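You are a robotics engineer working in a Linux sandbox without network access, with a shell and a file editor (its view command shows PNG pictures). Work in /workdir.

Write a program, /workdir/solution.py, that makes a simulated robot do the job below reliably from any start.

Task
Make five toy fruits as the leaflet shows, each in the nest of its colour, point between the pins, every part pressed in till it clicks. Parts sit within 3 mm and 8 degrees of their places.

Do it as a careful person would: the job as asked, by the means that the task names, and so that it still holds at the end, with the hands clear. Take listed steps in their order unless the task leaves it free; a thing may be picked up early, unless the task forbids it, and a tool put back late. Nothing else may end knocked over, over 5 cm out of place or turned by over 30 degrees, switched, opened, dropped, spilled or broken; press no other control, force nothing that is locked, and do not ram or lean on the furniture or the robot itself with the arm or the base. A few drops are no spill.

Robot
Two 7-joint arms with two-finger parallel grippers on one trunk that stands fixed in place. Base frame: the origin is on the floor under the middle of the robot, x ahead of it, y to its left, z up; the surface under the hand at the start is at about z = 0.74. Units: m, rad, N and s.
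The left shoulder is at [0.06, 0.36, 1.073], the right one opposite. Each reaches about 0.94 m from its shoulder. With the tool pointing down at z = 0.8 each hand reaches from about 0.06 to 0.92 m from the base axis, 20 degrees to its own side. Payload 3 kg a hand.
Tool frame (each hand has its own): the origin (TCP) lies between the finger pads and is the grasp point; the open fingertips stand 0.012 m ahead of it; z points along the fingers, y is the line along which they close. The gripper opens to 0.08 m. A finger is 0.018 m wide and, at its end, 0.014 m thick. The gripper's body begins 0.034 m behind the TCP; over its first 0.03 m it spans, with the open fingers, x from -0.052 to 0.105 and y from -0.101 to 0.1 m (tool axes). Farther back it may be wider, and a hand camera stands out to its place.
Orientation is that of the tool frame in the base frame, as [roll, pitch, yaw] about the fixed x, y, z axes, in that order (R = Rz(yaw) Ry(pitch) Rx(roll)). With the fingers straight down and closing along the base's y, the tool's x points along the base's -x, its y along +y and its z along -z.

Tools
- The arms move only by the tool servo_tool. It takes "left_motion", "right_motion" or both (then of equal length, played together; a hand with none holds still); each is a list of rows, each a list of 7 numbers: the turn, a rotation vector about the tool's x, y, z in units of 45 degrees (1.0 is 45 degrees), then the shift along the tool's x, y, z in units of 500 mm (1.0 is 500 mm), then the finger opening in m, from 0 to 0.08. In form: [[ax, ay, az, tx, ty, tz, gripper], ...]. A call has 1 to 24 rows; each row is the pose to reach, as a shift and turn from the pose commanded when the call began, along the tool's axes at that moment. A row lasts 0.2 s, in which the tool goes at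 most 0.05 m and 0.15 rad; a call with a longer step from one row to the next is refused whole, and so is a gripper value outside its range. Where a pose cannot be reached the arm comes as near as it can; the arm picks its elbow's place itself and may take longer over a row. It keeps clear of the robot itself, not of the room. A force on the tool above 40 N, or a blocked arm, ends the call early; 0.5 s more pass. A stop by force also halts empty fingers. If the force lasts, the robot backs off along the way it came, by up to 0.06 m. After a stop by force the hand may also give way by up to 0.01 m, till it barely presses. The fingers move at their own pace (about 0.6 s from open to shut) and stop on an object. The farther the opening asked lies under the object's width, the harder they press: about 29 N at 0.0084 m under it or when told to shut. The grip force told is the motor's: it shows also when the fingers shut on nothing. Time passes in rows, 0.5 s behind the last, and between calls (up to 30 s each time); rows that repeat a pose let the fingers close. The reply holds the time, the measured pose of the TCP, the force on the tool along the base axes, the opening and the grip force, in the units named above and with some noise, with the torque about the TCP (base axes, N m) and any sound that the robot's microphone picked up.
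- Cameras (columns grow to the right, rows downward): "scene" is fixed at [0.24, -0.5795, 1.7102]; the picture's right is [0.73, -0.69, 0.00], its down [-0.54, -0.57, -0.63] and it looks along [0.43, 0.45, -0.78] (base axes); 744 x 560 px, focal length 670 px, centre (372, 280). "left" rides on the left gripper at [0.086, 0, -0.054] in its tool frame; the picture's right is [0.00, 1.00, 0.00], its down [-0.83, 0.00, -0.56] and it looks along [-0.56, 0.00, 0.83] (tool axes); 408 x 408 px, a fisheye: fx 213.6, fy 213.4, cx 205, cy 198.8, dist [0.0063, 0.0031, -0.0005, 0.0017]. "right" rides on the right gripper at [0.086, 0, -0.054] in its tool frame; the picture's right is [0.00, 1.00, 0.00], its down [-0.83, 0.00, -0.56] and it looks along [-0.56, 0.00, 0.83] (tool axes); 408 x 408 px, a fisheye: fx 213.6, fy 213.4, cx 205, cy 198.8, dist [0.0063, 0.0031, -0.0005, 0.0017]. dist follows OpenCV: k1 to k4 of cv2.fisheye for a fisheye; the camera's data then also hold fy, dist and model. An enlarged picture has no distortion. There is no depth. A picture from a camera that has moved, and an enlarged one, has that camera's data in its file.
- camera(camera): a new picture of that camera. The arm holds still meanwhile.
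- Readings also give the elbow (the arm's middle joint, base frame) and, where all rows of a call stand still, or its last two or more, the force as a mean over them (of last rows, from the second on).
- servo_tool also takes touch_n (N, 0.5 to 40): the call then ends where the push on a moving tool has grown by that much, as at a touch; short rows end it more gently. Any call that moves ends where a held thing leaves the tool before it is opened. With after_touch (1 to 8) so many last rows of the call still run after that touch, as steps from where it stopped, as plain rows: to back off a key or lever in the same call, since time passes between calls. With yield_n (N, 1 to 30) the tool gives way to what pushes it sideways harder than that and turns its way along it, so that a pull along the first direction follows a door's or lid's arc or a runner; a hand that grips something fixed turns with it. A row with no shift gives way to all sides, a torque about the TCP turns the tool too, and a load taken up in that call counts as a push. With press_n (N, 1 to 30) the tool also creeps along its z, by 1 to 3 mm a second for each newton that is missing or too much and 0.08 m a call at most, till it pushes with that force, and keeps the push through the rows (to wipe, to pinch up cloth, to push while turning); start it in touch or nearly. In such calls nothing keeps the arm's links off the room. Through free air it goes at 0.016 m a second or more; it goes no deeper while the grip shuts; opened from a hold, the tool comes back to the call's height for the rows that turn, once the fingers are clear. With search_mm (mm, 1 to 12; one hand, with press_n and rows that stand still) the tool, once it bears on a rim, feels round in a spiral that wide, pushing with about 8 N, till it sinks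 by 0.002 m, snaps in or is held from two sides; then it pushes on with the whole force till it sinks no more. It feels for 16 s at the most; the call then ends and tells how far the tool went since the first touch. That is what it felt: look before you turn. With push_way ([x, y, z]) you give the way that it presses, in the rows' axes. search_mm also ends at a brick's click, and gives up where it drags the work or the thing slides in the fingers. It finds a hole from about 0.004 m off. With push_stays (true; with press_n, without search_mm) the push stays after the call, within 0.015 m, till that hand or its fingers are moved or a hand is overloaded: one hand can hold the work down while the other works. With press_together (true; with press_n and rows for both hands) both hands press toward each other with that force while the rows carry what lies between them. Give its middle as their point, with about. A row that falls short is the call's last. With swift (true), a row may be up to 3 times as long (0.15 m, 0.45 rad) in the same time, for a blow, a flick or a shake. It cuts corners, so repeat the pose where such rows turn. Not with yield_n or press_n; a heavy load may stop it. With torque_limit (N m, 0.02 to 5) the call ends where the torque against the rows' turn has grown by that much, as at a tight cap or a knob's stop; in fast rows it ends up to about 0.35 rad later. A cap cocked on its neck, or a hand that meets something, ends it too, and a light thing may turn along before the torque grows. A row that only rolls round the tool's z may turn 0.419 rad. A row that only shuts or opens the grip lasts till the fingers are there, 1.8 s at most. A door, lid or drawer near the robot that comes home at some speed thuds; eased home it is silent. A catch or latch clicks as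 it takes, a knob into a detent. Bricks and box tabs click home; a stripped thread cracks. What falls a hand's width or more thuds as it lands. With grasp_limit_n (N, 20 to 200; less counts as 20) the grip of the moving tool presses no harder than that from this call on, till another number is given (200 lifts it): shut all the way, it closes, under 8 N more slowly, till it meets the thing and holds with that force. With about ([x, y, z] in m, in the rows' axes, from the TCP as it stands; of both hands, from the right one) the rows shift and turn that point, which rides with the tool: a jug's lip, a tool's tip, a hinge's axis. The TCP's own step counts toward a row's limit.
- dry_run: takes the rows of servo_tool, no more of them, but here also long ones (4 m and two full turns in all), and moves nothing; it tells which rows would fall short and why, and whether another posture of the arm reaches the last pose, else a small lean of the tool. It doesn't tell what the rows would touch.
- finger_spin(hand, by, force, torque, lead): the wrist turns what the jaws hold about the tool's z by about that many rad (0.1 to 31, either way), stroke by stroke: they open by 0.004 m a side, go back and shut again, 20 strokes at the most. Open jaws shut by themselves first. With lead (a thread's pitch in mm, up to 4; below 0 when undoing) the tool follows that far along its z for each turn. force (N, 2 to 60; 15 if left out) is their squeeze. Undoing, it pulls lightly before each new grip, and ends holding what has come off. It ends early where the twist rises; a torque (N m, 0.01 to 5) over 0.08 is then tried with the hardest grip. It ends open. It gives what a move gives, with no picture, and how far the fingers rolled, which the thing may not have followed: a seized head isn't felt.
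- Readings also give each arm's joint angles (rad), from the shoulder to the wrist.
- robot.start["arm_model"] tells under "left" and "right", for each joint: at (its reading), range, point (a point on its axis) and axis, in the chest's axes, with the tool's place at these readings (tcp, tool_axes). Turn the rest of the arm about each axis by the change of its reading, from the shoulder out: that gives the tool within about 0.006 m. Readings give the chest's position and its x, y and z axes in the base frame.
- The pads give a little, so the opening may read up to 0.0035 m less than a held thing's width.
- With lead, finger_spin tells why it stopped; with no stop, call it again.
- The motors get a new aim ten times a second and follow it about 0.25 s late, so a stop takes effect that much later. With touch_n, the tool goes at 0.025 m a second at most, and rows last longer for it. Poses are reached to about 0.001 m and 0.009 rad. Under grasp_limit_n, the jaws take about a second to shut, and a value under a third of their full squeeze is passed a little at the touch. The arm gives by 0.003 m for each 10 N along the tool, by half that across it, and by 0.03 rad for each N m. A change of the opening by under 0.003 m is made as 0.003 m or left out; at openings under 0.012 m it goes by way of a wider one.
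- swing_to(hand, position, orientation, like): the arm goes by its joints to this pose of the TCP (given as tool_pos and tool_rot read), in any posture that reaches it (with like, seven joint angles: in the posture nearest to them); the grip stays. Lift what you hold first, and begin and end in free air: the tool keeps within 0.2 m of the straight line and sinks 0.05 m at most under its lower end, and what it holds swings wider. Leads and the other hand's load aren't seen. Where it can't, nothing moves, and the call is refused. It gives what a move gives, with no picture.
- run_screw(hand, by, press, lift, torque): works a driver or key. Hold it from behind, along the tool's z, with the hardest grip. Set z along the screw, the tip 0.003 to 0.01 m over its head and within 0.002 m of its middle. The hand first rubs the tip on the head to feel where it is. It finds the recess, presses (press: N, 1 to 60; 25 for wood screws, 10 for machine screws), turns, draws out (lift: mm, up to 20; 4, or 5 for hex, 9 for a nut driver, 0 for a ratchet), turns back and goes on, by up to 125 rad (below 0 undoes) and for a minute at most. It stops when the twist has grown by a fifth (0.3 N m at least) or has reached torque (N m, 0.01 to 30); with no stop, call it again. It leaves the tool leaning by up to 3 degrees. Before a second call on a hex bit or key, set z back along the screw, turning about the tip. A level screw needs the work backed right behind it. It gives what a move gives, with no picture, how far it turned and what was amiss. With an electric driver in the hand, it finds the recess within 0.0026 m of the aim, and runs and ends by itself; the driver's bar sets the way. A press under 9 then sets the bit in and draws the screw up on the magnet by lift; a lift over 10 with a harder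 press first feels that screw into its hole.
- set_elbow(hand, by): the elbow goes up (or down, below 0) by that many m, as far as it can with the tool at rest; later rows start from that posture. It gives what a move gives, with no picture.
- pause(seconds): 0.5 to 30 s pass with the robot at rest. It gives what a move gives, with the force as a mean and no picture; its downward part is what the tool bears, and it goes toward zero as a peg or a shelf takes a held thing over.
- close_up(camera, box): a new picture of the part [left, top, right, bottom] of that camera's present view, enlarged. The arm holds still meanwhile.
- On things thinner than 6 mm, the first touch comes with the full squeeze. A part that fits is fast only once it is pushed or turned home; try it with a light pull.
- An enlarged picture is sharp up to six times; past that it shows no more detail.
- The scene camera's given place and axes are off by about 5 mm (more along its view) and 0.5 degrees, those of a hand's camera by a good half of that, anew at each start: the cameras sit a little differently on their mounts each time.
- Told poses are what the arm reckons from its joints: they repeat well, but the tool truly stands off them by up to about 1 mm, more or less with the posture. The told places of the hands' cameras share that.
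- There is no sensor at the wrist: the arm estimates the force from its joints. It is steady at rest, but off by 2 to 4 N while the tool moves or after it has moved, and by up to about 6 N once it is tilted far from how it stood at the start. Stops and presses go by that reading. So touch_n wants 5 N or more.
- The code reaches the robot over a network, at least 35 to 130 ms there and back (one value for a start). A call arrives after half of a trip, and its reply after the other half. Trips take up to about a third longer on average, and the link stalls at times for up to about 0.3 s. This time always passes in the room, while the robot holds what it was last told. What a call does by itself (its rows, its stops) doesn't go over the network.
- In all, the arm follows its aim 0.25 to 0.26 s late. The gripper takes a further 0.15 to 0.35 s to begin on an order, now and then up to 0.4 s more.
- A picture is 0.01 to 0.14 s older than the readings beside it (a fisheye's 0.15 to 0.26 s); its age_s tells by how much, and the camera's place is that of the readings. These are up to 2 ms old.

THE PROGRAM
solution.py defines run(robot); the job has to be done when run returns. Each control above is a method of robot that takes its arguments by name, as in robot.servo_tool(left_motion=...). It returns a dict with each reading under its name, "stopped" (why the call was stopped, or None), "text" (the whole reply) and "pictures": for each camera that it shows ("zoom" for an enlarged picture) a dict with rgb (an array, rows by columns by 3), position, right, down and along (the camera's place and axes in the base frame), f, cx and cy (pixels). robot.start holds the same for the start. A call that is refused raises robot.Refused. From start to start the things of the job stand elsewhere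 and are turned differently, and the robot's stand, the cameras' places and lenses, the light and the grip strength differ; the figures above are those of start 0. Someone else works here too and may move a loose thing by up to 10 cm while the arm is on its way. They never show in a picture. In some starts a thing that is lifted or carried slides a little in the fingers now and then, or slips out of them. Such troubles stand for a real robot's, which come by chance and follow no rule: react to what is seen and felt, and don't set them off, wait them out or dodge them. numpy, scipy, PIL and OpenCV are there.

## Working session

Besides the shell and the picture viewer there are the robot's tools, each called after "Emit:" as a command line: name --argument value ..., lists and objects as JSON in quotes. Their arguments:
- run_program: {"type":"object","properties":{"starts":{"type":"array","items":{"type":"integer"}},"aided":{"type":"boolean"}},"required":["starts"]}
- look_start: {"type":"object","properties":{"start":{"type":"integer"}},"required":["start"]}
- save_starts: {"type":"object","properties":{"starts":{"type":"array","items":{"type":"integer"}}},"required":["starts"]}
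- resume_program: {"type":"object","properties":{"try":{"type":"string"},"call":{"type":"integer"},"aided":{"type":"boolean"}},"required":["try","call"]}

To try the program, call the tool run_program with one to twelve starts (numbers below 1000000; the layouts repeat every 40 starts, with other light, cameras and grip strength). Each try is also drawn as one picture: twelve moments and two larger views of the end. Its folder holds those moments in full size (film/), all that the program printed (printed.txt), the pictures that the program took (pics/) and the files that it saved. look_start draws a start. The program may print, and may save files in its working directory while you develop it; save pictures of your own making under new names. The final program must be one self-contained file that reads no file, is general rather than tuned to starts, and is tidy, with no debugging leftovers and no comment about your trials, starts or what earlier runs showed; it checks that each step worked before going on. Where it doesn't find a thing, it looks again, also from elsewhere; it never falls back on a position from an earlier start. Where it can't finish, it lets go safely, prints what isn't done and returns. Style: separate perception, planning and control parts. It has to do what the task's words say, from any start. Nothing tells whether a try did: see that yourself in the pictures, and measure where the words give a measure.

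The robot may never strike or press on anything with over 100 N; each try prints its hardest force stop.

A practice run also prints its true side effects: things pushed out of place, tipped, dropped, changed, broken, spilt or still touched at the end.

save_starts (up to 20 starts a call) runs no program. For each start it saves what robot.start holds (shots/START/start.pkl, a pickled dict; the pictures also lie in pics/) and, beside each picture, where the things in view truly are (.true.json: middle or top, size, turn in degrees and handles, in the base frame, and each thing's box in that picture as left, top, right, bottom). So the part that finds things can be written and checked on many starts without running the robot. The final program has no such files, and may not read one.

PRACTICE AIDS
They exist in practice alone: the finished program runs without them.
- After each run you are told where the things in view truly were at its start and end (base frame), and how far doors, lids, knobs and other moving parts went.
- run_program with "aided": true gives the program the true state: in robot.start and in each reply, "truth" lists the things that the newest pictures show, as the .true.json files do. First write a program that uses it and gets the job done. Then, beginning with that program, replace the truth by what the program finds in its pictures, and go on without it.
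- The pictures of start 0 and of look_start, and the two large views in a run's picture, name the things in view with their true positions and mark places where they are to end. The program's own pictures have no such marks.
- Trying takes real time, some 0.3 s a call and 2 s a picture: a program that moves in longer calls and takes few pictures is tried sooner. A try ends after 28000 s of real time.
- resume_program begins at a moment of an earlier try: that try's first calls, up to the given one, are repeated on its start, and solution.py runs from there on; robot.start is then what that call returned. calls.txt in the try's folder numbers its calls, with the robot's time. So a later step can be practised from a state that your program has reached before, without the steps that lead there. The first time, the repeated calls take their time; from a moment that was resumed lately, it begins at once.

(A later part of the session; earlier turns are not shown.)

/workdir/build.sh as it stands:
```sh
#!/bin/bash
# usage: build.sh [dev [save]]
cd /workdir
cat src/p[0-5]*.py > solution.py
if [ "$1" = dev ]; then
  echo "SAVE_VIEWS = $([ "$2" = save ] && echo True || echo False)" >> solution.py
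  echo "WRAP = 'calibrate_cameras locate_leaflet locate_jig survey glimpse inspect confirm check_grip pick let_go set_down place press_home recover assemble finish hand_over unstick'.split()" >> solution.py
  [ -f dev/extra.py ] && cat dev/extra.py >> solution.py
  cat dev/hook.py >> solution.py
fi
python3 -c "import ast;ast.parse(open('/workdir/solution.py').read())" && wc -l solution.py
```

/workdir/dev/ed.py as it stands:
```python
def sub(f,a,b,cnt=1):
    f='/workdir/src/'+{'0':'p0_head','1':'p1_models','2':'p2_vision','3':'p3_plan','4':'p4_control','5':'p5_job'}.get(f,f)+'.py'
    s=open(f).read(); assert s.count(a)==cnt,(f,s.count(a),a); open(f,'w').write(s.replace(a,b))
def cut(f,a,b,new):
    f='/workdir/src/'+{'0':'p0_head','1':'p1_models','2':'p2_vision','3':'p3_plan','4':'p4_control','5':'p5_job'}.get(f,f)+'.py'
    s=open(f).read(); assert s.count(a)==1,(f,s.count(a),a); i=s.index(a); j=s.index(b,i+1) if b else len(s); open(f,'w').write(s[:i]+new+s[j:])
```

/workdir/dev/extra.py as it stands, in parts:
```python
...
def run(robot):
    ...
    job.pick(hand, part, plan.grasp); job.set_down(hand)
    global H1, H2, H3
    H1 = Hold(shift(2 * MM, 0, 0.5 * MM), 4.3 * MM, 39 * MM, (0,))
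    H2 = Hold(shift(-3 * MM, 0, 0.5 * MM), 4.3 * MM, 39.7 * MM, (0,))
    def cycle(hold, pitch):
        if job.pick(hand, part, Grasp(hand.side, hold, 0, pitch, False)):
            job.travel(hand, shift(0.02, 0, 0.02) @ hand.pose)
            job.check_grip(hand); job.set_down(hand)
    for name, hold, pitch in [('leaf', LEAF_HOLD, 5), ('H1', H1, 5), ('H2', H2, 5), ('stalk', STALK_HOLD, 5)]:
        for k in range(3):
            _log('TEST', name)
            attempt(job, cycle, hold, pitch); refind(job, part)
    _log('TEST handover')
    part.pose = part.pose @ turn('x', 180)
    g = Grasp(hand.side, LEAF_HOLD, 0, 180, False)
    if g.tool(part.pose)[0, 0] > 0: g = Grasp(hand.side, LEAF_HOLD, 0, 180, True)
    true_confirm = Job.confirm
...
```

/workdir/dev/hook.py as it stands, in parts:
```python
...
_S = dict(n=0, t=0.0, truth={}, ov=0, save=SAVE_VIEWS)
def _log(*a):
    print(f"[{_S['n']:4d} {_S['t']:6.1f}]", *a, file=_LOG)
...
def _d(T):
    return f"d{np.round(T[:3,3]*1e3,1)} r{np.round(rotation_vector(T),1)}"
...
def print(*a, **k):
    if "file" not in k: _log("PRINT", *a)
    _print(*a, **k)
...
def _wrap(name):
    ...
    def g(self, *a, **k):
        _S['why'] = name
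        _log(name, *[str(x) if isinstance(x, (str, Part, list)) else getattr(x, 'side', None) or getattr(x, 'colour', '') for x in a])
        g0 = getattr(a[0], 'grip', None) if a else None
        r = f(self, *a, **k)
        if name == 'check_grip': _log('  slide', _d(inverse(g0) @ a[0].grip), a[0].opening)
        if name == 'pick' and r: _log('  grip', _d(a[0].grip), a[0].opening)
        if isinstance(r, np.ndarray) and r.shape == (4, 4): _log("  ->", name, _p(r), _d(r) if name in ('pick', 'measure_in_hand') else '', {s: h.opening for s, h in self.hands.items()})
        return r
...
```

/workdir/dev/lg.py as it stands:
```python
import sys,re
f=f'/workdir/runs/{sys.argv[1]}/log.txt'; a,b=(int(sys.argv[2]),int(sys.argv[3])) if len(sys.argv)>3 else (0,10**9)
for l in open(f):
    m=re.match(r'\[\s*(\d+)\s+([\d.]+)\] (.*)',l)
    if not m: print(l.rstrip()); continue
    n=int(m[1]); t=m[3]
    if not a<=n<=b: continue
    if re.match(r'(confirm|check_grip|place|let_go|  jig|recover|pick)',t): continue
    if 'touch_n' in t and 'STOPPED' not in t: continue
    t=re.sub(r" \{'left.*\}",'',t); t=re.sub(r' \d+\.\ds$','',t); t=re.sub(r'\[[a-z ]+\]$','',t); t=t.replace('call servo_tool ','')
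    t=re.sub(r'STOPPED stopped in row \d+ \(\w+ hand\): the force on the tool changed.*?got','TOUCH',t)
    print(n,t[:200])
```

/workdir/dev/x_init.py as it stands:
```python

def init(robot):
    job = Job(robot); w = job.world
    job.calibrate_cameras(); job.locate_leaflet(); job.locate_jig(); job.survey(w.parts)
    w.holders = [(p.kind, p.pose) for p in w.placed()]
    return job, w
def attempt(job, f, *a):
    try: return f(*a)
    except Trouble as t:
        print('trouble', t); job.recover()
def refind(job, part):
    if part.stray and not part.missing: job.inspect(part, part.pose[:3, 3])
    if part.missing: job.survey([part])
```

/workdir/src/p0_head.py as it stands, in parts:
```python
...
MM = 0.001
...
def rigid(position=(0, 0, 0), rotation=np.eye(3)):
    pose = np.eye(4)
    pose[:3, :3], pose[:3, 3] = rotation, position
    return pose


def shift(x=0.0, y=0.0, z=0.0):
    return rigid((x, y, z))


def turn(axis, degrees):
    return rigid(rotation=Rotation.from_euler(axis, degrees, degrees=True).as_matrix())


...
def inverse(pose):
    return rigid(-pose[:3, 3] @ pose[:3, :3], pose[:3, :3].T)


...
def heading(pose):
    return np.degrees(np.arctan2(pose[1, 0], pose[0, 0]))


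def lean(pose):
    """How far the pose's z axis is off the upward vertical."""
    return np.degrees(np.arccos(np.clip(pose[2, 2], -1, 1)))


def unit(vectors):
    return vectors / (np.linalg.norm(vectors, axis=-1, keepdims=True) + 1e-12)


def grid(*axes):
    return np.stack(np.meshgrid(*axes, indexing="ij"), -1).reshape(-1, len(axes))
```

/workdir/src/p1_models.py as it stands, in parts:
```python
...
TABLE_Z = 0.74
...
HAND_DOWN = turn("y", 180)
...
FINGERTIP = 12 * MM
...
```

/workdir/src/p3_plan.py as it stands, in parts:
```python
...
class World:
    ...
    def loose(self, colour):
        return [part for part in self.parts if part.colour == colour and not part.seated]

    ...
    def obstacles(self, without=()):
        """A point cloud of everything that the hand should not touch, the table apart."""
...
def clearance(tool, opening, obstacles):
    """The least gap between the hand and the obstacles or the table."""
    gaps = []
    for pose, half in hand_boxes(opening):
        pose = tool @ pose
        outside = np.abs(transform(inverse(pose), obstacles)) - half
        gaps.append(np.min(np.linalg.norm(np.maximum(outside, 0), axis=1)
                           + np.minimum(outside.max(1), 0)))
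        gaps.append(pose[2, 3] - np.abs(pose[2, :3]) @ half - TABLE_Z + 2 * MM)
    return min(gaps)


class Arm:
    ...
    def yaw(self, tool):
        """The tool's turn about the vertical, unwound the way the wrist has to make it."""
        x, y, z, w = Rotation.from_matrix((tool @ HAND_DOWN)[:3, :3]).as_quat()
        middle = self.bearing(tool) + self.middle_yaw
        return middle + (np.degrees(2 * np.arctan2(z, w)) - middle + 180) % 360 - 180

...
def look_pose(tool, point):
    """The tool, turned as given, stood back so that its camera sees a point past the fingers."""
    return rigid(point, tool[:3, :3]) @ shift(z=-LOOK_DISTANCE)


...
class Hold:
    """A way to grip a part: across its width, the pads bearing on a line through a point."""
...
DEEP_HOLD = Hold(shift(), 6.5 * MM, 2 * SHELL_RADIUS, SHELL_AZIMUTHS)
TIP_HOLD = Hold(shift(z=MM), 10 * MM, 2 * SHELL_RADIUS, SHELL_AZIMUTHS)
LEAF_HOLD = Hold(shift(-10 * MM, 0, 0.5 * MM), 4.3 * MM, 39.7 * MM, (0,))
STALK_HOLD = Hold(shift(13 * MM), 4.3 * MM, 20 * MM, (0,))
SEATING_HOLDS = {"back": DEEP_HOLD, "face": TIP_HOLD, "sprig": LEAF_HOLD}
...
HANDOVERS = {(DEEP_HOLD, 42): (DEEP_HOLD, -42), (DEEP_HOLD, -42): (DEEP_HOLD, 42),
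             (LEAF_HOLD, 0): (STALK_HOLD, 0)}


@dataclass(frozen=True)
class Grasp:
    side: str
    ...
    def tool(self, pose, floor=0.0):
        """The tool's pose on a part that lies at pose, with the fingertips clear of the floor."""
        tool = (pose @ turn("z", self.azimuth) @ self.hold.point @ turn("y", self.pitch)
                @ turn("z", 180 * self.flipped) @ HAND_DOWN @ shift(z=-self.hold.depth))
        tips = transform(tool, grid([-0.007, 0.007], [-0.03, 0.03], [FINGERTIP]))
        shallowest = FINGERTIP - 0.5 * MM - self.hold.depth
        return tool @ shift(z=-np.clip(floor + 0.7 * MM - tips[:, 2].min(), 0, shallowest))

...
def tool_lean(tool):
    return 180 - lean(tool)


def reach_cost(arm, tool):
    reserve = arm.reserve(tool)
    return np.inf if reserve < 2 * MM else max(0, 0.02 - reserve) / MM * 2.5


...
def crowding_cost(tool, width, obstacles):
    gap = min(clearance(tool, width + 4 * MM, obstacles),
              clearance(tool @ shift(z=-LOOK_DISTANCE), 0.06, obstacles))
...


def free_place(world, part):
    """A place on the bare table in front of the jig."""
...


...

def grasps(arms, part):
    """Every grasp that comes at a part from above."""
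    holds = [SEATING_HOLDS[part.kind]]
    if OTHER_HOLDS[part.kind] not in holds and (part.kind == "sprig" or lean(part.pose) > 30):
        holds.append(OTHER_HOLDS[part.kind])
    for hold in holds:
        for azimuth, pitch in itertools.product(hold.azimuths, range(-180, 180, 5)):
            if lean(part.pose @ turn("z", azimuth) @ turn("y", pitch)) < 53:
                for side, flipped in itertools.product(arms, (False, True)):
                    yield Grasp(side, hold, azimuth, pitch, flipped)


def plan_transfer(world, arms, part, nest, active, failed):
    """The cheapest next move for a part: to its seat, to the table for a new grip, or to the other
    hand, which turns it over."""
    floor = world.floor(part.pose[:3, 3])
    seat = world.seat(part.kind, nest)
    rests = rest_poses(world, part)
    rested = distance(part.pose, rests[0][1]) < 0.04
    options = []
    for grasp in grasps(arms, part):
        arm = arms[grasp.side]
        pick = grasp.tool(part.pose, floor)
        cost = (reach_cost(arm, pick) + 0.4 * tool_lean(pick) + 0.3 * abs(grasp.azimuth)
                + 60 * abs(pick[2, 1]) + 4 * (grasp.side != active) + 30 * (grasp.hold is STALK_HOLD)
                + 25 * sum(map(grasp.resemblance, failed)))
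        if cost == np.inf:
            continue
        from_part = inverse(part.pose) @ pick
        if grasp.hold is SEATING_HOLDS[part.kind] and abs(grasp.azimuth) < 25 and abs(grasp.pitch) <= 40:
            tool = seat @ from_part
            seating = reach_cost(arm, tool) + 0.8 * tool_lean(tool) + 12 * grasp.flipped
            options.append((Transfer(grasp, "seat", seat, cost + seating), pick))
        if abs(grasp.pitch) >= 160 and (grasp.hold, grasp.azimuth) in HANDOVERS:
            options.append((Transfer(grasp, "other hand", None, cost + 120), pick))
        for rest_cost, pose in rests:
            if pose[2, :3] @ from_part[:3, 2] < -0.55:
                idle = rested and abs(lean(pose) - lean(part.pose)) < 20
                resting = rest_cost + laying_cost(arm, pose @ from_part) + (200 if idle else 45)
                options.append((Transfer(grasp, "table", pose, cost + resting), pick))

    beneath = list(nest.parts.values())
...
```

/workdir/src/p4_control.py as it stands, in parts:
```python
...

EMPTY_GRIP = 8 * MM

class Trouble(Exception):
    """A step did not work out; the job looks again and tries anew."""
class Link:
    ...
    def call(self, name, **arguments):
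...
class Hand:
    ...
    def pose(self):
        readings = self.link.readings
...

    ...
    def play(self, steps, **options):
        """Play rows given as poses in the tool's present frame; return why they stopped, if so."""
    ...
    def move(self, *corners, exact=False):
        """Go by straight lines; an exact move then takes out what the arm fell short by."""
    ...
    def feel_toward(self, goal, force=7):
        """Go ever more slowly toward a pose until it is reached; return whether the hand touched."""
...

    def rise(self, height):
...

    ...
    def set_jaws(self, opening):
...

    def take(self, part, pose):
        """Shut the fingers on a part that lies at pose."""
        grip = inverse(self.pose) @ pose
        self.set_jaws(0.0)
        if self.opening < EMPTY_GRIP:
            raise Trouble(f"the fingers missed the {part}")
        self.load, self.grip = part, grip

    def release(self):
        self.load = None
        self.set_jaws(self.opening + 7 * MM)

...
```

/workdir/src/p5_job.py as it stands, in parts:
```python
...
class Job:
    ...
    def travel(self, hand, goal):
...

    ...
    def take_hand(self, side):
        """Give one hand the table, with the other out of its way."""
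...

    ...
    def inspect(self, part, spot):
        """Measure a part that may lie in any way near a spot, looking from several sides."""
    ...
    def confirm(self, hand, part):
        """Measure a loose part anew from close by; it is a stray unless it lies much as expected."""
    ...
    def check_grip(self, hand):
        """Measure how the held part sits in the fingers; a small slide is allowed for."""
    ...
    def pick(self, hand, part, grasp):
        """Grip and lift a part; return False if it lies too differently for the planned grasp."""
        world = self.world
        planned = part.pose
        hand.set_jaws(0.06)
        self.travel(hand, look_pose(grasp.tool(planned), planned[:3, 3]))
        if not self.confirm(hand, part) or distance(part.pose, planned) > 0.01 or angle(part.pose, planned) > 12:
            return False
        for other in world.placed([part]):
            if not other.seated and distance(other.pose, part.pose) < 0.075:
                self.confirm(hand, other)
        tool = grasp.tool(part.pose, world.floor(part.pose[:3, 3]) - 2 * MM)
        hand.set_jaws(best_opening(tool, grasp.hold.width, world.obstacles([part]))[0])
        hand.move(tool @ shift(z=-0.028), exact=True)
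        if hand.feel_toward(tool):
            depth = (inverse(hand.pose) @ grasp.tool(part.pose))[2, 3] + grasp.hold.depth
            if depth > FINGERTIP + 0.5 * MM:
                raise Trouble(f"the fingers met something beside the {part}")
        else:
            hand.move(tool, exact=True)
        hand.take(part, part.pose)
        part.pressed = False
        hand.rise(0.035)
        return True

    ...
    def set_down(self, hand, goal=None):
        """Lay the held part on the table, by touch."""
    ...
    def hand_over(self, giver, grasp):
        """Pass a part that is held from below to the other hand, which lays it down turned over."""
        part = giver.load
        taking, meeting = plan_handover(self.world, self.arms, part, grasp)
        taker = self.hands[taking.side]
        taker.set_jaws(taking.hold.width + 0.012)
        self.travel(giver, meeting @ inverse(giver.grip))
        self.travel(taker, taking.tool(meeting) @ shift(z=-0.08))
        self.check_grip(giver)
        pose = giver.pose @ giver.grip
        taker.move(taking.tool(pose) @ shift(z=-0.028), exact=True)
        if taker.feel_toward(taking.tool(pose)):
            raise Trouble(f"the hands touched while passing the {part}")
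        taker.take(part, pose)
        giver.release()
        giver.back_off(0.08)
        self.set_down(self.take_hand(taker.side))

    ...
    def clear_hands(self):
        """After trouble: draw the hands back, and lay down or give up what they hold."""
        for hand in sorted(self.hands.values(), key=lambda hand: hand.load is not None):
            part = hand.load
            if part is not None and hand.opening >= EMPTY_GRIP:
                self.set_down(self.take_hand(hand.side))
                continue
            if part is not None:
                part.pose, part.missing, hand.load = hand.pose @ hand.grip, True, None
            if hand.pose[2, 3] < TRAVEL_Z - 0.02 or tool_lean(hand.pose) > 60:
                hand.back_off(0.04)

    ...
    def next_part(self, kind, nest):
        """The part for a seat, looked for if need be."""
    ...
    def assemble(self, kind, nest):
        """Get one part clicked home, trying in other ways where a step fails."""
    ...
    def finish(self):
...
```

```bash
cd /workdir/dev && python3 - <<'E'
exec(open('ed.py').read())
sub('3','STALK_HOLD = Hold(shift(13 * MM), 4.3 * MM, 20 * MM, (0,))','FORK_HOLD = Hold(shift(0, 2 * MM), 4.3 * MM, 23 * MM, (-90,))')
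s=open('/workdir/src/p3_plan.py').read().replace('(STALK_HOLD, 0)','(FORK_HOLD, -90)').replace('STALK_HOLD','FORK_HOLD'); open('/workdir/src/p3_plan.py','w').write(s)
sub('4','EMPTY_GRIP = 8 * MM','EMPTY_GRIP = 1.5 * MM')
cut('4','    def take(','    def release(','''    def take(self, part, pose, width):
        """Shut the fingers on a part that lies at pose."""
        grip = inverse(self.pose) @ pose
        self.set_jaws(0.0)
        if not -6 * MM < self.opening - width < 3 * MM:
            self.set_jaws(width + 7 * MM)
            raise Trouble(f"the fingers missed the {part}")
        self.load, self.grip = part, grip

''')
cut('5','        if hand.feel_toward(tool):','        part.pressed = False','''        hand.feel_toward(tool)
        if (inverse(hand.pose) @ grasp.tool(part.pose))[2, 3] + grasp.hold.depth > FINGERTIP + MM:
            raise Trouble(f"the fingers met something beside the {part}")
        hand.take(part, part.pose, grasp.hold.width)
''')
sub('5','taker.take(part, pose)','taker.take(part, pose, taking.hold.width)')
sub('5','''        for hand in sorted(self.hands.values(), key''','''        self.link.call("pause", seconds=1.5)
        for hand in sorted(self.hands.values(), key''')
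s=open('hook.py').read().replace("isinstance(x, (str, Part, list))","isinstance(x, (str, Part))"); open('hook.py','w').write(s)
E
cat >> x_init.py <<'E'
def flip_upright(job, part, hold, azimuth):
    """dev: turn an upright part upside down with the handover"""
    global plan_handover
    w = job.world
    def dev_plan(world, arms, part, grasp):
        side = next(side for side in arms if side != grasp.side)
        h, az = (FORK_HOLD, -90) if part.kind == 'sprig' else (DEEP_HOLD, -grasp.azimuth)
        place = shift(free_place(world, part)[0, 3], 0, TABLE_Z + 0.15)
        facing = turn("x", 90 * np.sign(arms[side].shoulder[1])); options = []
        for roll, flipped in itertools.product(range(0, 360, 10), (False, True)):
            taker, meeting = Grasp(side, h, az, 180, flipped), place @ facing @ turn("z", roll)
            options.append((min(each.tool(meeting)[:3, 0] @ unit(np.array([-1, 0, 1])) for each in (grasp, taker)), taker, meeting))
        return max(options, key=lambda e: e[0])[1:]
    ob = w.obstacles([part])
    gs = [Grasp(s, hold, a, p, f) for s in job.arms for a in {azimuth, -azimuth} for p in (0, 10, -10, 20, -20) for f in (False, True)]
    g = min(gs, key=lambda g: reach_cost(job.arms[g.side], g.tool(part.pose)) + abs(g.pitch) + 0.05 * abs(job.arms[g.side].yaw(g.tool(part.pose))) + crowding_cost(g.tool(part.pose), hold.width, ob))
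    hand = job.take_hand(g.side)
    if not job.pick(hand, part, g): job.pick(hand, part, g)
    keep = plan_handover; plan_handover = dev_plan
    try: job.hand_over(hand, g)
    finally: plan_handover = keep
E
cat x_init.py > extra.py; cat >> extra.py <<'E'
def run(robot):
    job, w = init(robot)
    nest = w.nests[0]
    part = w.loose('leaf')[0]; part = max(w.loose('leaf'), key=lambda p: p.pose[1, 3])
    global H1, H2, H3
    H2 = Hold(shift(-3 * MM, 0, 0.5 * MM), 4.3 * MM, 39.2 * MM, (0,))
    def cycle(hold):
        hand = job.hands[job.active]
        gs = [Grasp(hand.side, hold, hold.azimuths[0], p, f) for p in range(-180, 180, 5) for f in (False, True)]
        g = min(gs, key=lambda g: tool_lean(g.tool(part.pose)) + 0.02 * abs(hand.arm.yaw(g.tool(part.pose))))
        if job.pick(hand, part, g):
            job.travel(hand, shift(0.02, 0, 0.02) @ hand.pose)
            job.check_grip(hand); job.set_down(hand)
    _log('TEST handover')
    attempt(job, flip_upright, job, part, H2, 0); refind(job, part)
    job.inspect(part, part.pose[:3, 3])
    for name, hold in [('fork', FORK_HOLD), ('H2', H2), ('leaf', LEAF_HOLD)]:
        for k in range(3):
            _log('TEST', name)
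            attempt(job, cycle, hold); refind(job, part)
E
cd .. && ./build.sh dev save
```

```text
1691 solution.py
```

Emit:
run_program --starts '[3]' --aided true

```text
start 3: the program ran to its end; ended at 429 s after 320 calls; force stops 2, the hardest at 50 N; side effects: none; picture: runs/022_start3/film.png
truly, at the start (base frame, m): orange back shell middle [0.657, 0.139, 0.752], turned -70.0 degrees; dark leaf sprig middle [0.778, -0.061, 0.758], turned -87.0 degrees; orange face shell middle [0.831, -0.408, 0.768], turned -97.0 degrees; yellow back shell middle [0.771, 0.064, 0.752], turned -110.0 degrees; dark leaf sprig middle [0.777, -0.122, 0.758], turned -98.0 degrees; yellow face shell middle [0.899, -0.42, 0.768], turned -42.0 degrees; red back shell middle [0.656, 0.079, 0.752], turned -25.0 degrees; dark leaf sprig middle [0.775, -0.185, 0.758], turned -89.0 degrees; red face shell middle [0.768, -0.418, 0.768], turned -67.0 degrees; purple back shell middle [0.765, 0.128, 0.752], turned 65.0 degrees; dark leaf sprig middle [0.774, -0.248, 0.758], turned -83.0 degrees; purple face shell middle [0.794, -0.481, 0.768], turned -127.0 degrees; green back shell middle [0.712, 0.099, 0.752], turned -155.0 degrees; dark leaf sprig middle [0.772, -0.308, 0.758], turned -94.0 degrees; green face shell middle [0.857, -0.466, 0.768], turned -62.0 degrees; sprig rest middle [0.775, -0.185, 0.748], turned -91.0 degrees
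truly, at the end (base frame, m): orange back shell middle [0.657, 0.139, 0.752], turned -70.0 degrees; dark leaf sprig middle [0.46, 0.057, 0.742], turned 117.0 degrees; orange face shell middle [0.831, -0.408, 0.768], turned -97.0 degrees; yellow back shell middle [0.771, 0.064, 0.752], turned -110.0 degrees; dark leaf sprig middle [0.777, -0.122, 0.758], turned -98.0 degrees; yellow face shell middle [0.899, -0.42, 0.768], turned -42.0 degrees; red back shell middle [0.656, 0.079, 0.752], turned -25.0 degrees; dark leaf sprig middle [0.775, -0.185, 0.758], turned -89.0 degrees; red face shell middle [0.768, -0.418, 0.768], turned -67.0 degrees; purple back shell middle [0.765, 0.128, 0.752], turned 65.0 degrees; dark leaf sprig middle [0.774, -0.248, 0.758], turned -83.0 degrees; purple face shell middle [0.794, -0.481, 0.768], turned -127.0 degrees; green back shell middle [0.712, 0.099, 0.752], turned -155.0 degrees; dark leaf sprig middle [0.772, -0.308, 0.758], turned -94.0 degrees; green face shell middle [0.857, -0.466, 0.768], turned -62.0 degrees; small steel tray middle [0.709, 0.102, 0.747], turned -5.0 degrees
trouble the fingers met something beside the sprig
trouble the fingers met something beside the sprig
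trouble the fingers missed the sprig
trouble the sprig slipped out of the fingers
trouble the fingers missed the sprig
trouble the sprig slipped out of the fingers
calls 320 time 428.8
```

```bash
cd /workdir && python3 dev/lg.py 022_start3 58 400 | grep -v "find1.*q0.[89]\|^[0-9]* set_down" | cut -c1-190 | head -70; grep "^\[ *[789][0-9] " runs/022_start3/log.txt | cut -c1-150 | head -20
```

```text
58 TEST handover
71   grip d[-3.7  0.4  4.9] r[  0.3 180.    0. ] 0.0383
71 hand_over right right
78   find1 sprig leaf q0.79 (530.6,-0.7,889.7) h-0.2 l90.1 ERR [-1.  -0.7  0.7] yaw -99.2 
78   slide d[-1.  -0.1  1. ] r[-0. -0.  0.] 0.0383
88    {'touch_n': 6} TOUCH [] [0.5, 2.4, -0.6] [0.5329, -0.0357, 0.7526] 0.019
92 inspect sprig 
103   find3 sprig leaf q0.84 (530.2,-33.9,742.2) h-30.5 l172.7 ERR [0.7 0.4 0.1] yaw 179.5 
103 TEST fork
111 PRINT trouble the fingers met something beside the sprig
112    call pause {'seconds': 1.5}  [] [0.3, 0.6, -1.0] [0.4206, -0.4501, 0.9999] 0.0451
113 TEST fork
119 PRINT trouble the fingers met something beside the sprig
120    call pause {'seconds': 1.5}  [] [0.3, 0.5, -0.4] [0.4206, -0.4501, 0.9999] 0.0451
121 TEST fork
129 PRINT trouble the fingers missed the sprig
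130    call pause {'seconds': 1.5}  [] [-0.2, 1.3, 0.7] [0.4206, -0.4501, 0.9999] 0.0451
131 TEST H2
141    {} STOPPED stopped in row 1 (left hand): the force on the tool passed its limit at 43 N (the readings are from after the stop); the commanded pose is now the measured one [] [0.2, -2.
142 PRINT trouble the sprig slipped out of the fingers
143    call pause {'seconds': 1.5}  [] [-0.2, 1.7, 0.8] [0.4207, -0.4501, 0.9999] 0.0451
144 survey 
144 glimpse   
155   find1 back red q0.66 (656.8,76.6,759.1) h-124.1 l0.4 ERR [-1.2 -5.4  7.1] yaw 170.9 
157   find1 back orange q0.70 (652.5,129.0,767.1) h-148.1 l6.4 ERR [ -7.5 -11.9  15.2] yaw -168.1 
160   find1 back yellow q0.79 (769.6,63.4,760.2) h-18.4 l6.2 ERR [ 2.  -1.7  8. ] yaw 1.6 
162   find1 back green q0.75 (713.9,102.5,758.1) h-67.3 l3.7 ERR [3.3 0.1 6.2] yaw -2.3 
163   find1 sprig leaf q0.61 (537.0,-23.3,748.7) h-40.3 l3.6 ERR [ 0.5 -8.9  6.6] yaw -178.3 
169 glimpse   
182   find1 sprig leaf q0.65 (535.9,-13.6,743.3) h-42.3 l13.3 ERR [-0.6  0.8  1.2] yaw 179.7 
182 inspect sprig 
189   find3 sprig leaf q0.87 (536.8,-14.3,742.1) h-41.9 l173.0 ERR [0.4 0.1 0.1] yaw -179.9 
189 TEST H2
197 PRINT trouble the fingers missed the sprig
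198    call pause {'seconds': 1.5}  [] [0.2, 0.7, -0.3] [0.4201, -0.4497, 0.9993] 0.08
199 TEST H2
202   find1 sprig leaf q0.00 (536.6,-14.0,742.9) h-41.9 l173.1 ERR [ 79.2 -76.6   0.8] yaw 123.1 
202 inspect sprig 
211 survey 
211 glimpse   
223   find1 back orange q0.65 (653.7,132.8,763.5) h-112.3 l6.3 ERR [-4.7 -9.6 11.3] yaw -132.3 
226   find1 back yellow q0.76 (769.6,63.5,760.0) h-18.8 l6.3 ERR [ 2.  -1.7  7.8] yaw 1.2 
228   find1 back green q0.75 (713.9,102.5,757.9) h-67.1 l3.4 ERR [3.3 0.2 6. ] yaw -2.1 
229   find1 sprig leaf q0.68 (461.4,43.5,756.6) h15.9 l3.0 ERR [  3.8 -19.7  14.6] yaw -179.1 
235 glimpse   
247 TEST leaf
250   find1 sprig leaf q0.59 (457.6,63.7,741.8) h14.0 l12.2 ERR [ 0.   0.5 -0.3] yaw 179.0 
250 inspect sprig 
260   find3 sprig leaf q0.82 (458.0,63.6,742.1) h14.5 l173.0 ERR [0.4 0.5 0. ] yaw 179.5 
260 TEST leaf
267    {} STOPPED stopped in row 1 (left hand): the force on the tool passed its limit at 50 N (the readings are from after the stop); the commanded pose is now the measured one [] [-0.1, 1.
268 PRINT trouble the sprig slipped out of the fingers
269    call pause {'seconds': 1.5}  [] [-0.6, 1.7, 0.3] [0.4197, -0.4494, 1.0009] 0.08
270 survey 
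270 glimpse   
282   find1 back orange q0.62 (653.6,130.6,766.4) h-97.2 l5.4 ERR [ -3.8 -12.   14.7] yaw -117.2 
285   find1 back yellow q0.78 (771.1,64.4,759.9) h-18.9 l5.9 ERR [ 3.5 -0.7  7.7] yaw 1.1 
287   find1 back green q0.74 (714.3,102.0,759.1) h-67.4 l3.6 ERR [ 3.7 -0.3  7.2] yaw -2.4 
288   find1 sprig leaf q0.69 (464.6,37.5,758.1) h26.9 l3.4 ERR [  4.1 -19.7  16.1] yaw 179.9 
294 glimpse   
307 TEST leaf
310   find1 sprig leaf q0.57 (459.9,57.7,741.8) h26.1 l12.3 ERR [-0.6  0.4 -0.4] yaw 179.1 
310 inspect sprig 
320   find3 sprig leaf q0.84 (460.4,57.7,741.5) h26.5 l172.7 ERR [-0.1  0.4 -0.6] yaw 179.5 
320 END cpu 67.390145528
[  71   72.6]   grip d[-3.7  0.4  4.9] r[  0.3 180.    0. ] 0.0383
[  71   72.6] hand_over right right
[  77   90.2] check_grip right
[  78   90.2]   find1 sprig leaf q0.82 (529.8,-1.1,889.7) h0.2 l89.8 ERR [-1.8 -1.1  0.7] yaw -98.8 [dark leaf sprig] 0.1s
[  78   90.2]   find1 sprig leaf q0.79 (530.6,-0.7,889.7) h-0.2 l90.1 ERR [-1.  -0.7  0.7] yaw -99.2 [dark leaf sprig] 0.1s
[  78   90.2]   slide d[-1.  -0.1  1. ] r[-0. -0.  0.] 0.0383
[  80   96.6]    call servo_tool {'touch_n': 7}  [] [3.2, 5.9, 4.9] [0.5321, 0.0034, 0.8896] 0.0346
[  85  106.5] set_down left
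[  88  118.2]    call servo_tool {'touch_n': 6} STOPPED stopped in row 13 (left hand): the force on the tool changed by as much as was asked; the comm
[  88  118.2] let_go left 
[  91  122.8] confirm left sprig
[  92  122.8]   find1 sprig leaf q0.84 (529.5,-34.8,743.2) h-30.1 l173.7 ERR [ 0.  -0.5  1.2] yaw 179.9 [dark leaf sprig] 0.4s
[  92  122.8] inspect sprig 
```

View /workdir/runs/022_start3/film.png

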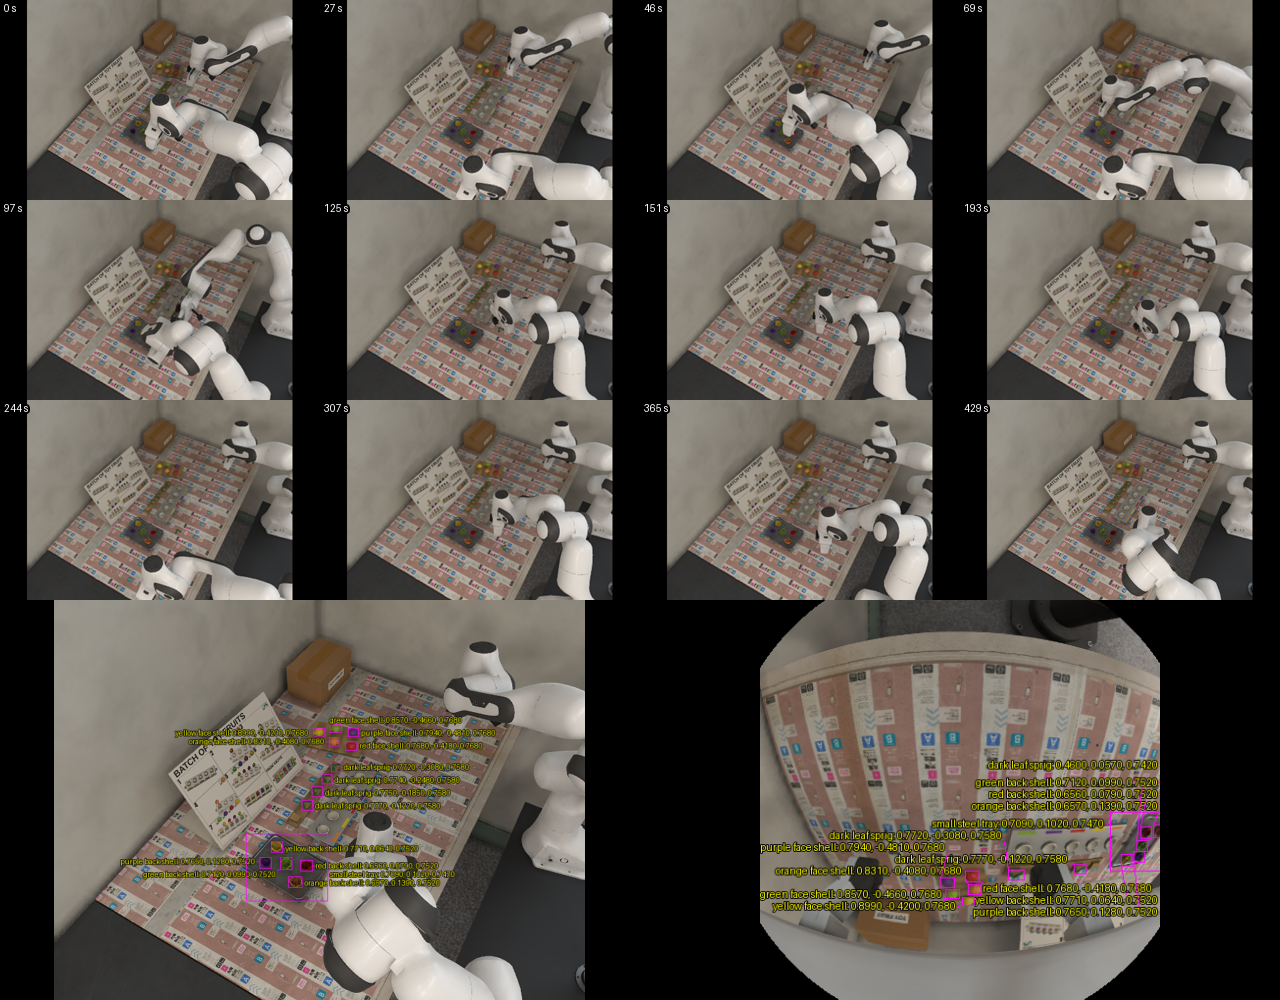

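```bash
cd /workdir/dev && cat >> x_init.py <<'E'
def true_place(job, part):
    hand = job.hands[job.active]
    hand.set_jaws(0.06); job.travel(hand, shift(*part.pose[:2, 3], 0.9) @ HAND_DOWN)
    job.link.call('camera', camera=hand.side)
    tr = _S['truth']; tr = tr['things'] if isinstance(tr, dict) else tr
    t = min([t for t in tr if 'leaf sprig' in t['name']], key=lambda t: t['centre'][0])
    down = t['tilt'] > 90
    part.pose = rigid(t['centre']) @ turn('z', t['yaw'] + (-90 if down else 90)) @ turn('y', -7 if down else -5.5) @ turn('x', 180 * down)
    part.missing = part.stray = False
    _log('true', t['centre'], t['yaw'], t['tilt'])
def table_try(job, part, name, x, azimuth, pitch, lift, width):
    hand = job.hands[job.active]; w = job.world
    def tool_for():
        level = rigid(np.r_[part.pose[:2, 3], TABLE_Z]) @ turn('z', heading(part.pose))
        ts = [level @ shift(x) @ turn('z', azimuth) @ turn('y', pitch) @ turn('z', f) @ HAND_DOWN for f in (0, 180)]
        t = min(ts, key=lambda t: abs(hand.arm.yaw(t)))
        return t @ shift(z=-0.0115)
    hand.set_jaws(0.06); job.travel(hand, look_pose(tool_for(), part.pose[:3, 3]))
    if not job.confirm(hand, part):
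        true_place(job, part); job.travel(hand, look_pose(tool_for(), part.pose[:3, 3])); job.confirm(hand, part)
    tool = tool_for(); hand.set_jaws(width + 0.008)
    hand.move(shift(z=0.028) @ tool, exact=True)
    hand.feel_toward(shift(z=-0.002) @ tool); z = hand.pose[2, 3]
    if lift: hand.play([inverse(hand.pose) @ shift(z=lift * MM) @ hand.pose] * 2)
    grip = inverse(hand.pose) @ part.pose
    hand.jaws = 0.0; st = hand.play([np.eye(4)] * 3); o = hand.opening; f = job.link.readings[hand.side + '_wrist_force']
    hand.jaws = 0.0; hand.play([shift(z=-0.02), shift(z=-0.04), shift(z=-0.04)])
    ok = hand.opening > 0.004; msg = ''
    if ok:
        hand.load, hand.grip = part, grip
        try: job.check_grip(hand); msg = _d(inverse(grip) @ hand.grip)
        except Trouble: msg = 'SHIFTED'; ok = False
        goal = rigid([0.53, -0.03, 0.742]) @ turn('y', -6) @ turn('x', 180 * (lean(part.pose) > 90))
        job.set_down(hand, goal)
    print(name, f'z{z*1e3:.1f} stop={bool(st)} o{o*1e3:.1f} f{f[2]}', 'OK' if ok else 'FAIL', msg)
    if not ok: true_place(job, part)
E
cat x_init.py > extra.py; cat >> extra.py <<'E'
def run(robot):
    job, w = init(robot)
    part = max(w.loose('leaf'), key=lambda p: p.pose[1, 3])
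    global H2
    H2 = Hold(shift(-3 * MM, 0, 0.5 * MM), 4.3 * MM, 39.2 * MM, (0,))
    hand = job.take_hand('right'); hand.set_jaws(0.04); out = []
    for ax, a in [('y', 0), ('y', 5), ('y', 10), ('y', 20), ('y', -10), ('y', -20), ('y', -30), ('x', 4)]:
        t = shift(0.5, -0.1, 0.78) @ turn(ax, a) @ HAND_DOWN
        job.travel(hand, t); hand.feel_toward(shift(z=-0.0295) @ t); out.append((ax, a, round(hand.pose[2, 3] * 1e3, 1), job.link.readings['right_wrist_force'][2])); hand.rise(0.02)
    print(out)
    attempt(job, flip_upright, job, part, H2, 0); refind(job, part)
    for args in [('fork0', 2 * MM, -90, 0, 0, 0.024), ('fork1.2', 2 * MM, -90, 0, 1.2, 0.024), ('H1', 2 * MM, 0, 0, 0, 0.039),
                 ('H1p-18', 2 * MM, 0, -18, 0, 0.039), ('H2p-18', -1 * MM, 0, -18, 0, 0.039)]:
        for k in range(3):
            attempt(job, table_try, job, part, *args)
E
cd .. && ./build.sh dev
```

```text
1722 solution.py
```

Emit:
run_program --starts '[3]' --aided true

```text
start 3: the program ran to its end; ended at 531 s after 331 calls; force stops 4, the hardest at 43 N; side effects: none; picture: runs/023_start3/film.png
truly, at the start (base frame, m): orange back shell middle [0.657, 0.139, 0.752], turned -70.0 degrees; dark leaf sprig middle [0.778, -0.061, 0.758], turned -87.0 degrees; orange face shell middle [0.831, -0.408, 0.768], turned -97.0 degrees; yellow back shell middle [0.771, 0.064, 0.752], turned -110.0 degrees; dark leaf sprig middle [0.777, -0.122, 0.758], turned -98.0 degrees; yellow face shell middle [0.899, -0.42, 0.768], turned -42.0 degrees; red back shell middle [0.656, 0.079, 0.752], turned -25.0 degrees; dark leaf sprig middle [0.775, -0.185, 0.758], turned -89.0 degrees; red face shell middle [0.768, -0.418, 0.768], turned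 -67.0 degrees; purple back shell middle [0.765, 0.128, 0.752], turned 65.0 degrees; dark leaf sprig middle [0.774, -0.248, 0.758], turned -83.0 degrees; purple face shell middle [0.794, -0.481, 0.768], turned -127.0 degrees; green back shell middle [0.712, 0.099, 0.752], turned -155.0 degrees; dark leaf sprig middle [0.772, -0.308, 0.758], turned -94.0 degrees; green face shell middle [0.857, -0.466, 0.768], turned -62.0 degrees; sprig rest middle [0.775, -0.185, 0.748], turned -91.0 degrees
truly, at the end (base frame, m): orange back shell middle [0.657, 0.139, 0.752], turned -70.0 degrees; dark leaf sprig middle [0.53, -0.03, 0.742], turned 90.0 degrees; orange face shell middle [0.831, -0.408, 0.768], turned -97.0 degrees; yellow back shell middle [0.771, 0.064, 0.752], turned -110.0 degrees; dark leaf sprig middle [0.777, -0.122, 0.758], turned -98.0 degrees; yellow face shell middle [0.899, -0.42, 0.768], turned -42.0 degrees; red back shell middle [0.656, 0.079, 0.752], turned -25.0 degrees; dark leaf sprig middle [0.775, -0.185, 0.758], turned -89.0 degrees; red face shell middle [0.768, -0.418, 0.768], turned -67.0 degrees; purple back shell middle [0.765, 0.128, 0.752], turned 65.0 degrees; dark leaf sprig middle [0.774, -0.248, 0.758], turned -83.0 degrees; purple face shell middle [0.794, -0.481, 0.768], turned -127.0 degrees; green back shell middle [0.712, 0.099, 0.752], turned -155.0 degrees; dark leaf sprig middle [0.772, -0.308, 0.758], turned -94.0 degrees; green face shell middle [0.857, -0.466, 0.768], turned -62.0 degrees; small steel tray middle [0.709, 0.102, 0.747], turned -5.0 degrees
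[('y', 0, np.float64(752.2), 4.4), ('y', 5, np.float64(753.0), 0.7), ('y', 10, np.float64(753.4), -0.4), ('y', 20, np.float64(754.8), -1.4), ('y', -10, np.float64(753.6), 1.5), ('y', -20, np.float64(754.6), 1.2), ('y', -30, np.float64(755.0), 1.7), ('x', 4, np.float64(754.8), 1.5)]
fork0 z752.5 stop=False o0.0 f13.2 FAIL 
fork0 z752.4 stop=True o0.0 f0.7 FAIL 
fork0 z752.4 stop=False o0.0 f7.7 FAIL 
fork1.2 z752.3 stop=True o9.8 f-1.8 FAIL 
fork1.2 z752.4 stop=False o0.0 f12.5 FAIL 
fork1.2 z752.4 stop=True o0.0 f4.9 FAIL 
H1 z752.5 stop=False o36.5 f2.6 OK d[-0.5  0.3  0.1] r[-0.4 -1.5 -2.3]
H1 z752.5 stop=True o5.6 f-1.7 FAIL 
H1 z752.4 stop=False o0.0 f0.1 FAIL 
H1p-18 z754.4 stop=False o36.4 f-1.0 OK d[ 0.2 -0.5  0. ] r[-0.6 -1.2 -2.6]
H1p-18 z754.6 stop=False o36.4 f-0.2 OK d[-0.1  0.3 -0.4] r[-1.  -1.6 -2.6]
H1p-18 z754.5 stop=False o36.2 f-0.6 OK d[-0.3  0.2  0.1] r[ 0.1 -2.1  3.4]
H2p-18 z754.6 stop=False o37.4 f-0.7 OK d[ 0.1 -0.8 -0.8] r[ 1.2 -2.   2.2]
H2p-18 z754.6 stop=False o37.4 f-1.1 OK d[-0.2 -0.2 -0.3] r[-0.1 -1.6  1.1]
H2p-18 z754.5 stop=False o37.6 f-0.7 OK d[ 0.  -0.  -0.3] r[-0.  -0.7  1.6]
calls 331 time 530.8
```

```bash
cd /workdir/dev && python3 - <<'E'
exec(open('ed.py').read())
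cut('3','FORK_HOLD = Hold(','@dataclass(frozen=True)\nclass Grasp:','''ROOT_HOLD = Hold(shift(0.5 * MM, 0, 0.5 * MM), 4.3 * MM, 39 * MM, (0,))
FORK_HOLD = Hold(shift(0, 2 * MM), 4.3 * MM, 22 * MM, (-90,))
# The giver's hold and azimuth, and the taker's, whose fingers pass each other in a handover.
HANDOVERS = {(DEEP_HOLD, 42): (DEEP_HOLD, -42), (DEEP_HOLD, -42): (DEEP_HOLD, 42),
             (LEAF_HOLD, 0): (FORK_HOLD, -90), (ROOT_HOLD, 0): (FORK_HOLD, -90)}


''')
sub('3','grid([-0.007, 0.007], [-0.03, 0.03], [FINGERTIP])','grid([-0.008, 0.008], [-0.03, 0.03], [FINGERTIP])')
cut('3','def grasps(','def plan_transfer(','''def grasps(arms, part, floor):
    """Every grasp that comes at a part from above."""
    if part.kind == "sprig":
        holds = [ROOT_HOLD if (part.pose @ LEAF_HOLD.point)[2, 3] < floor + 0.012 else LEAF_HOLD]
    elif part.kind == "face":
        holds = [TIP_HOLD] if lean(part.pose) < 30 else [TIP_HOLD, DEEP_HOLD]
    else:
        holds = [DEEP_HOLD]
    for hold in holds:
        for azimuth, pitch in itertools.product(hold.azimuths, range(-180, 180, 5)):
            if lean(part.pose @ turn("z", azimuth) @ turn("y", pitch)) < 53:
                for side, flipped in itertools.product(arms, (False, True)):
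                    yield Grasp(side, hold, azimuth, pitch, flipped)


def picking_cost(arm, part, grasp, tool):
    cost = reach_cost(arm, tool) + 0.4 * tool_lean(tool) + 0.3 * abs(grasp.azimuth) + 60 * abs(tool[2, 1])
    if grasp.hold is ROOT_HOLD:
        # Flat leaves are caught by the pads' lower corners: the fingers point toward the stalk.
        cost += 200 * abs(tool[:2, 2] @ unit(part.pose[:2, 0]) - 0.31)
    return cost


''')
cut('3','    for grasp in grasps(arms, part):','        if cost == np.inf:','''    for grasp in grasps(arms, part, floor):
        arm = arms[grasp.side]
        pick = grasp.tool(part.pose, floor)
        cost = (picking_cost(arm, part, grasp, pick) + 4 * (grasp.side != active)
                + 25 * sum(map(grasp.resemblance, failed)))
''')
sub('3','''        if grasp.hold is SEATING_HOLDS[part.kind] and abs(grasp.azimuth) < 25 and abs(grasp.pitch) <= 40:
''','''        covers_back = part.kind == "face" and grasp.hold is DEEP_HOLD
        if abs(grasp.azimuth) < 25 and abs(grasp.pitch) <= 40 and not covers_back:
''')
sub('3','abs(grasp.pitch) >= 160 and','abs(grasp.pitch) >= 155 and')
sub('5','grasp.hold.depth > FINGERTIP + MM','grasp.hold.depth > FINGERTIP + 2.5 * MM')
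sub('3','''        gaps.append(pose[2, 3] - np.abs(pose[2, :3]) @ half - TABLE_Z + 2 * MM)''','''        gaps.append(pose[2, 3] - np.abs(pose[2, :3]) @ half - TABLE_Z + 3 * MM)''')
E
cat x_init.py > extra.py; cat >> extra.py <<'E'
def run(robot):
    job, w = init(robot)
    nest = w.nests[0]
    for kind, hold, az in (('back', DEEP_HOLD, 42), ('sprig', LEAF_HOLD, 0), ('face', DEEP_HOLD, 42)):
        part = job.next_part(kind, nest)
        _log('TEST flip', kind)
        attempt(job, flip_upright, job, part, hold, az)
        _log('TEST assemble', kind)
        job.assemble(kind, nest)
    job.finish()
E
cd .. && ./build.sh dev save
```

```text
1727 solution.py
```

Emit:
run_program --starts '[3]' --aided true

```text
start 3: the program ran to its end; ended at 714 s after 368 calls; force stops 0; side effects: none; picture: runs/024_start3/film.png
truly, at the start (base frame, m): orange back shell middle [0.657, 0.139, 0.752], turned -70.0 degrees; dark leaf sprig middle [0.778, -0.061, 0.758], turned -87.0 degrees; orange face shell middle [0.831, -0.408, 0.768], turned -97.0 degrees; yellow back shell middle [0.771, 0.064, 0.752], turned -110.0 degrees; dark leaf sprig middle [0.777, -0.122, 0.758], turned -98.0 degrees; yellow face shell middle [0.899, -0.42, 0.768], turned -42.0 degrees; red back shell middle [0.656, 0.079, 0.752], turned -25.0 degrees; dark leaf sprig middle [0.775, -0.185, 0.758], turned -89.0 degrees; red face shell middle [0.768, -0.418, 0.768], turned -67.0 degrees; purple back shell middle [0.765, 0.128, 0.752], turned 65.0 degrees; dark leaf sprig middle [0.774, -0.248, 0.758], turned -83.0 degrees; purple face shell middle [0.794, -0.481, 0.768], turned -127.0 degrees; green back shell middle [0.712, 0.099, 0.752], turned -155.0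 degrees; dark leaf sprig middle [0.772, -0.308, 0.758], turned -94.0 degrees; green face shell middle [0.857, -0.466, 0.768], turned -62.0 degrees; sprig rest middle [0.775, -0.185, 0.748], turned -91.0 degrees
truly, at the end (base frame, m): orange back shell middle [0.678, -0.06, 0.762], turned -89.0 degrees; dark leaf sprig middle [0.655, -0.061, 0.771], turned -89.0 degrees; orange face shell middle [0.678, -0.06, 0.78], turned -90.0 degrees; yellow back shell middle [0.771, 0.064, 0.752], turned -110.0 degrees; dark leaf sprig middle [0.777, -0.122, 0.758], turned -98.0 degrees; yellow face shell middle [0.899, -0.42, 0.768], turned -42.0 degrees; red back shell middle [0.656, 0.079, 0.752], turned -25.0 degrees; dark leaf sprig middle [0.775, -0.185, 0.758], turned -89.0 degrees; red face shell middle [0.768, -0.418, 0.768], turned -67.0 degrees; purple back shell middle [0.765, 0.128, 0.752], turned 65.0 degrees; dark leaf sprig middle [0.774, -0.248, 0.758], turned -83.0 degrees; purple face shell middle [0.794, -0.481, 0.768], turned -127.0 degrees; green back shell middle [0.712, 0.099, 0.752], turned -155.0 degrees; dark leaf sprig middle [0.772, -0.308, 0.758], turned -94.0 degrees; green face shell middle [0.857, -0.466, 0.768], turned -62.0 degrees; blender jug middle [0.615, 0.7, 0.776], turned -90.0 degrees
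orange fruit: the fingers missed the sprig
orange fruit: the left arm stopped in row 13 (left hand): the arm was blocked (arm near the other arm); the commanded pose is now the measured one
Not done: yellow back, yellow sprig, yellow face, red back, red sprig, red face, purple back, purple sprig, purple face, green back, green sprig, green face
calls 368 time 714.2
```

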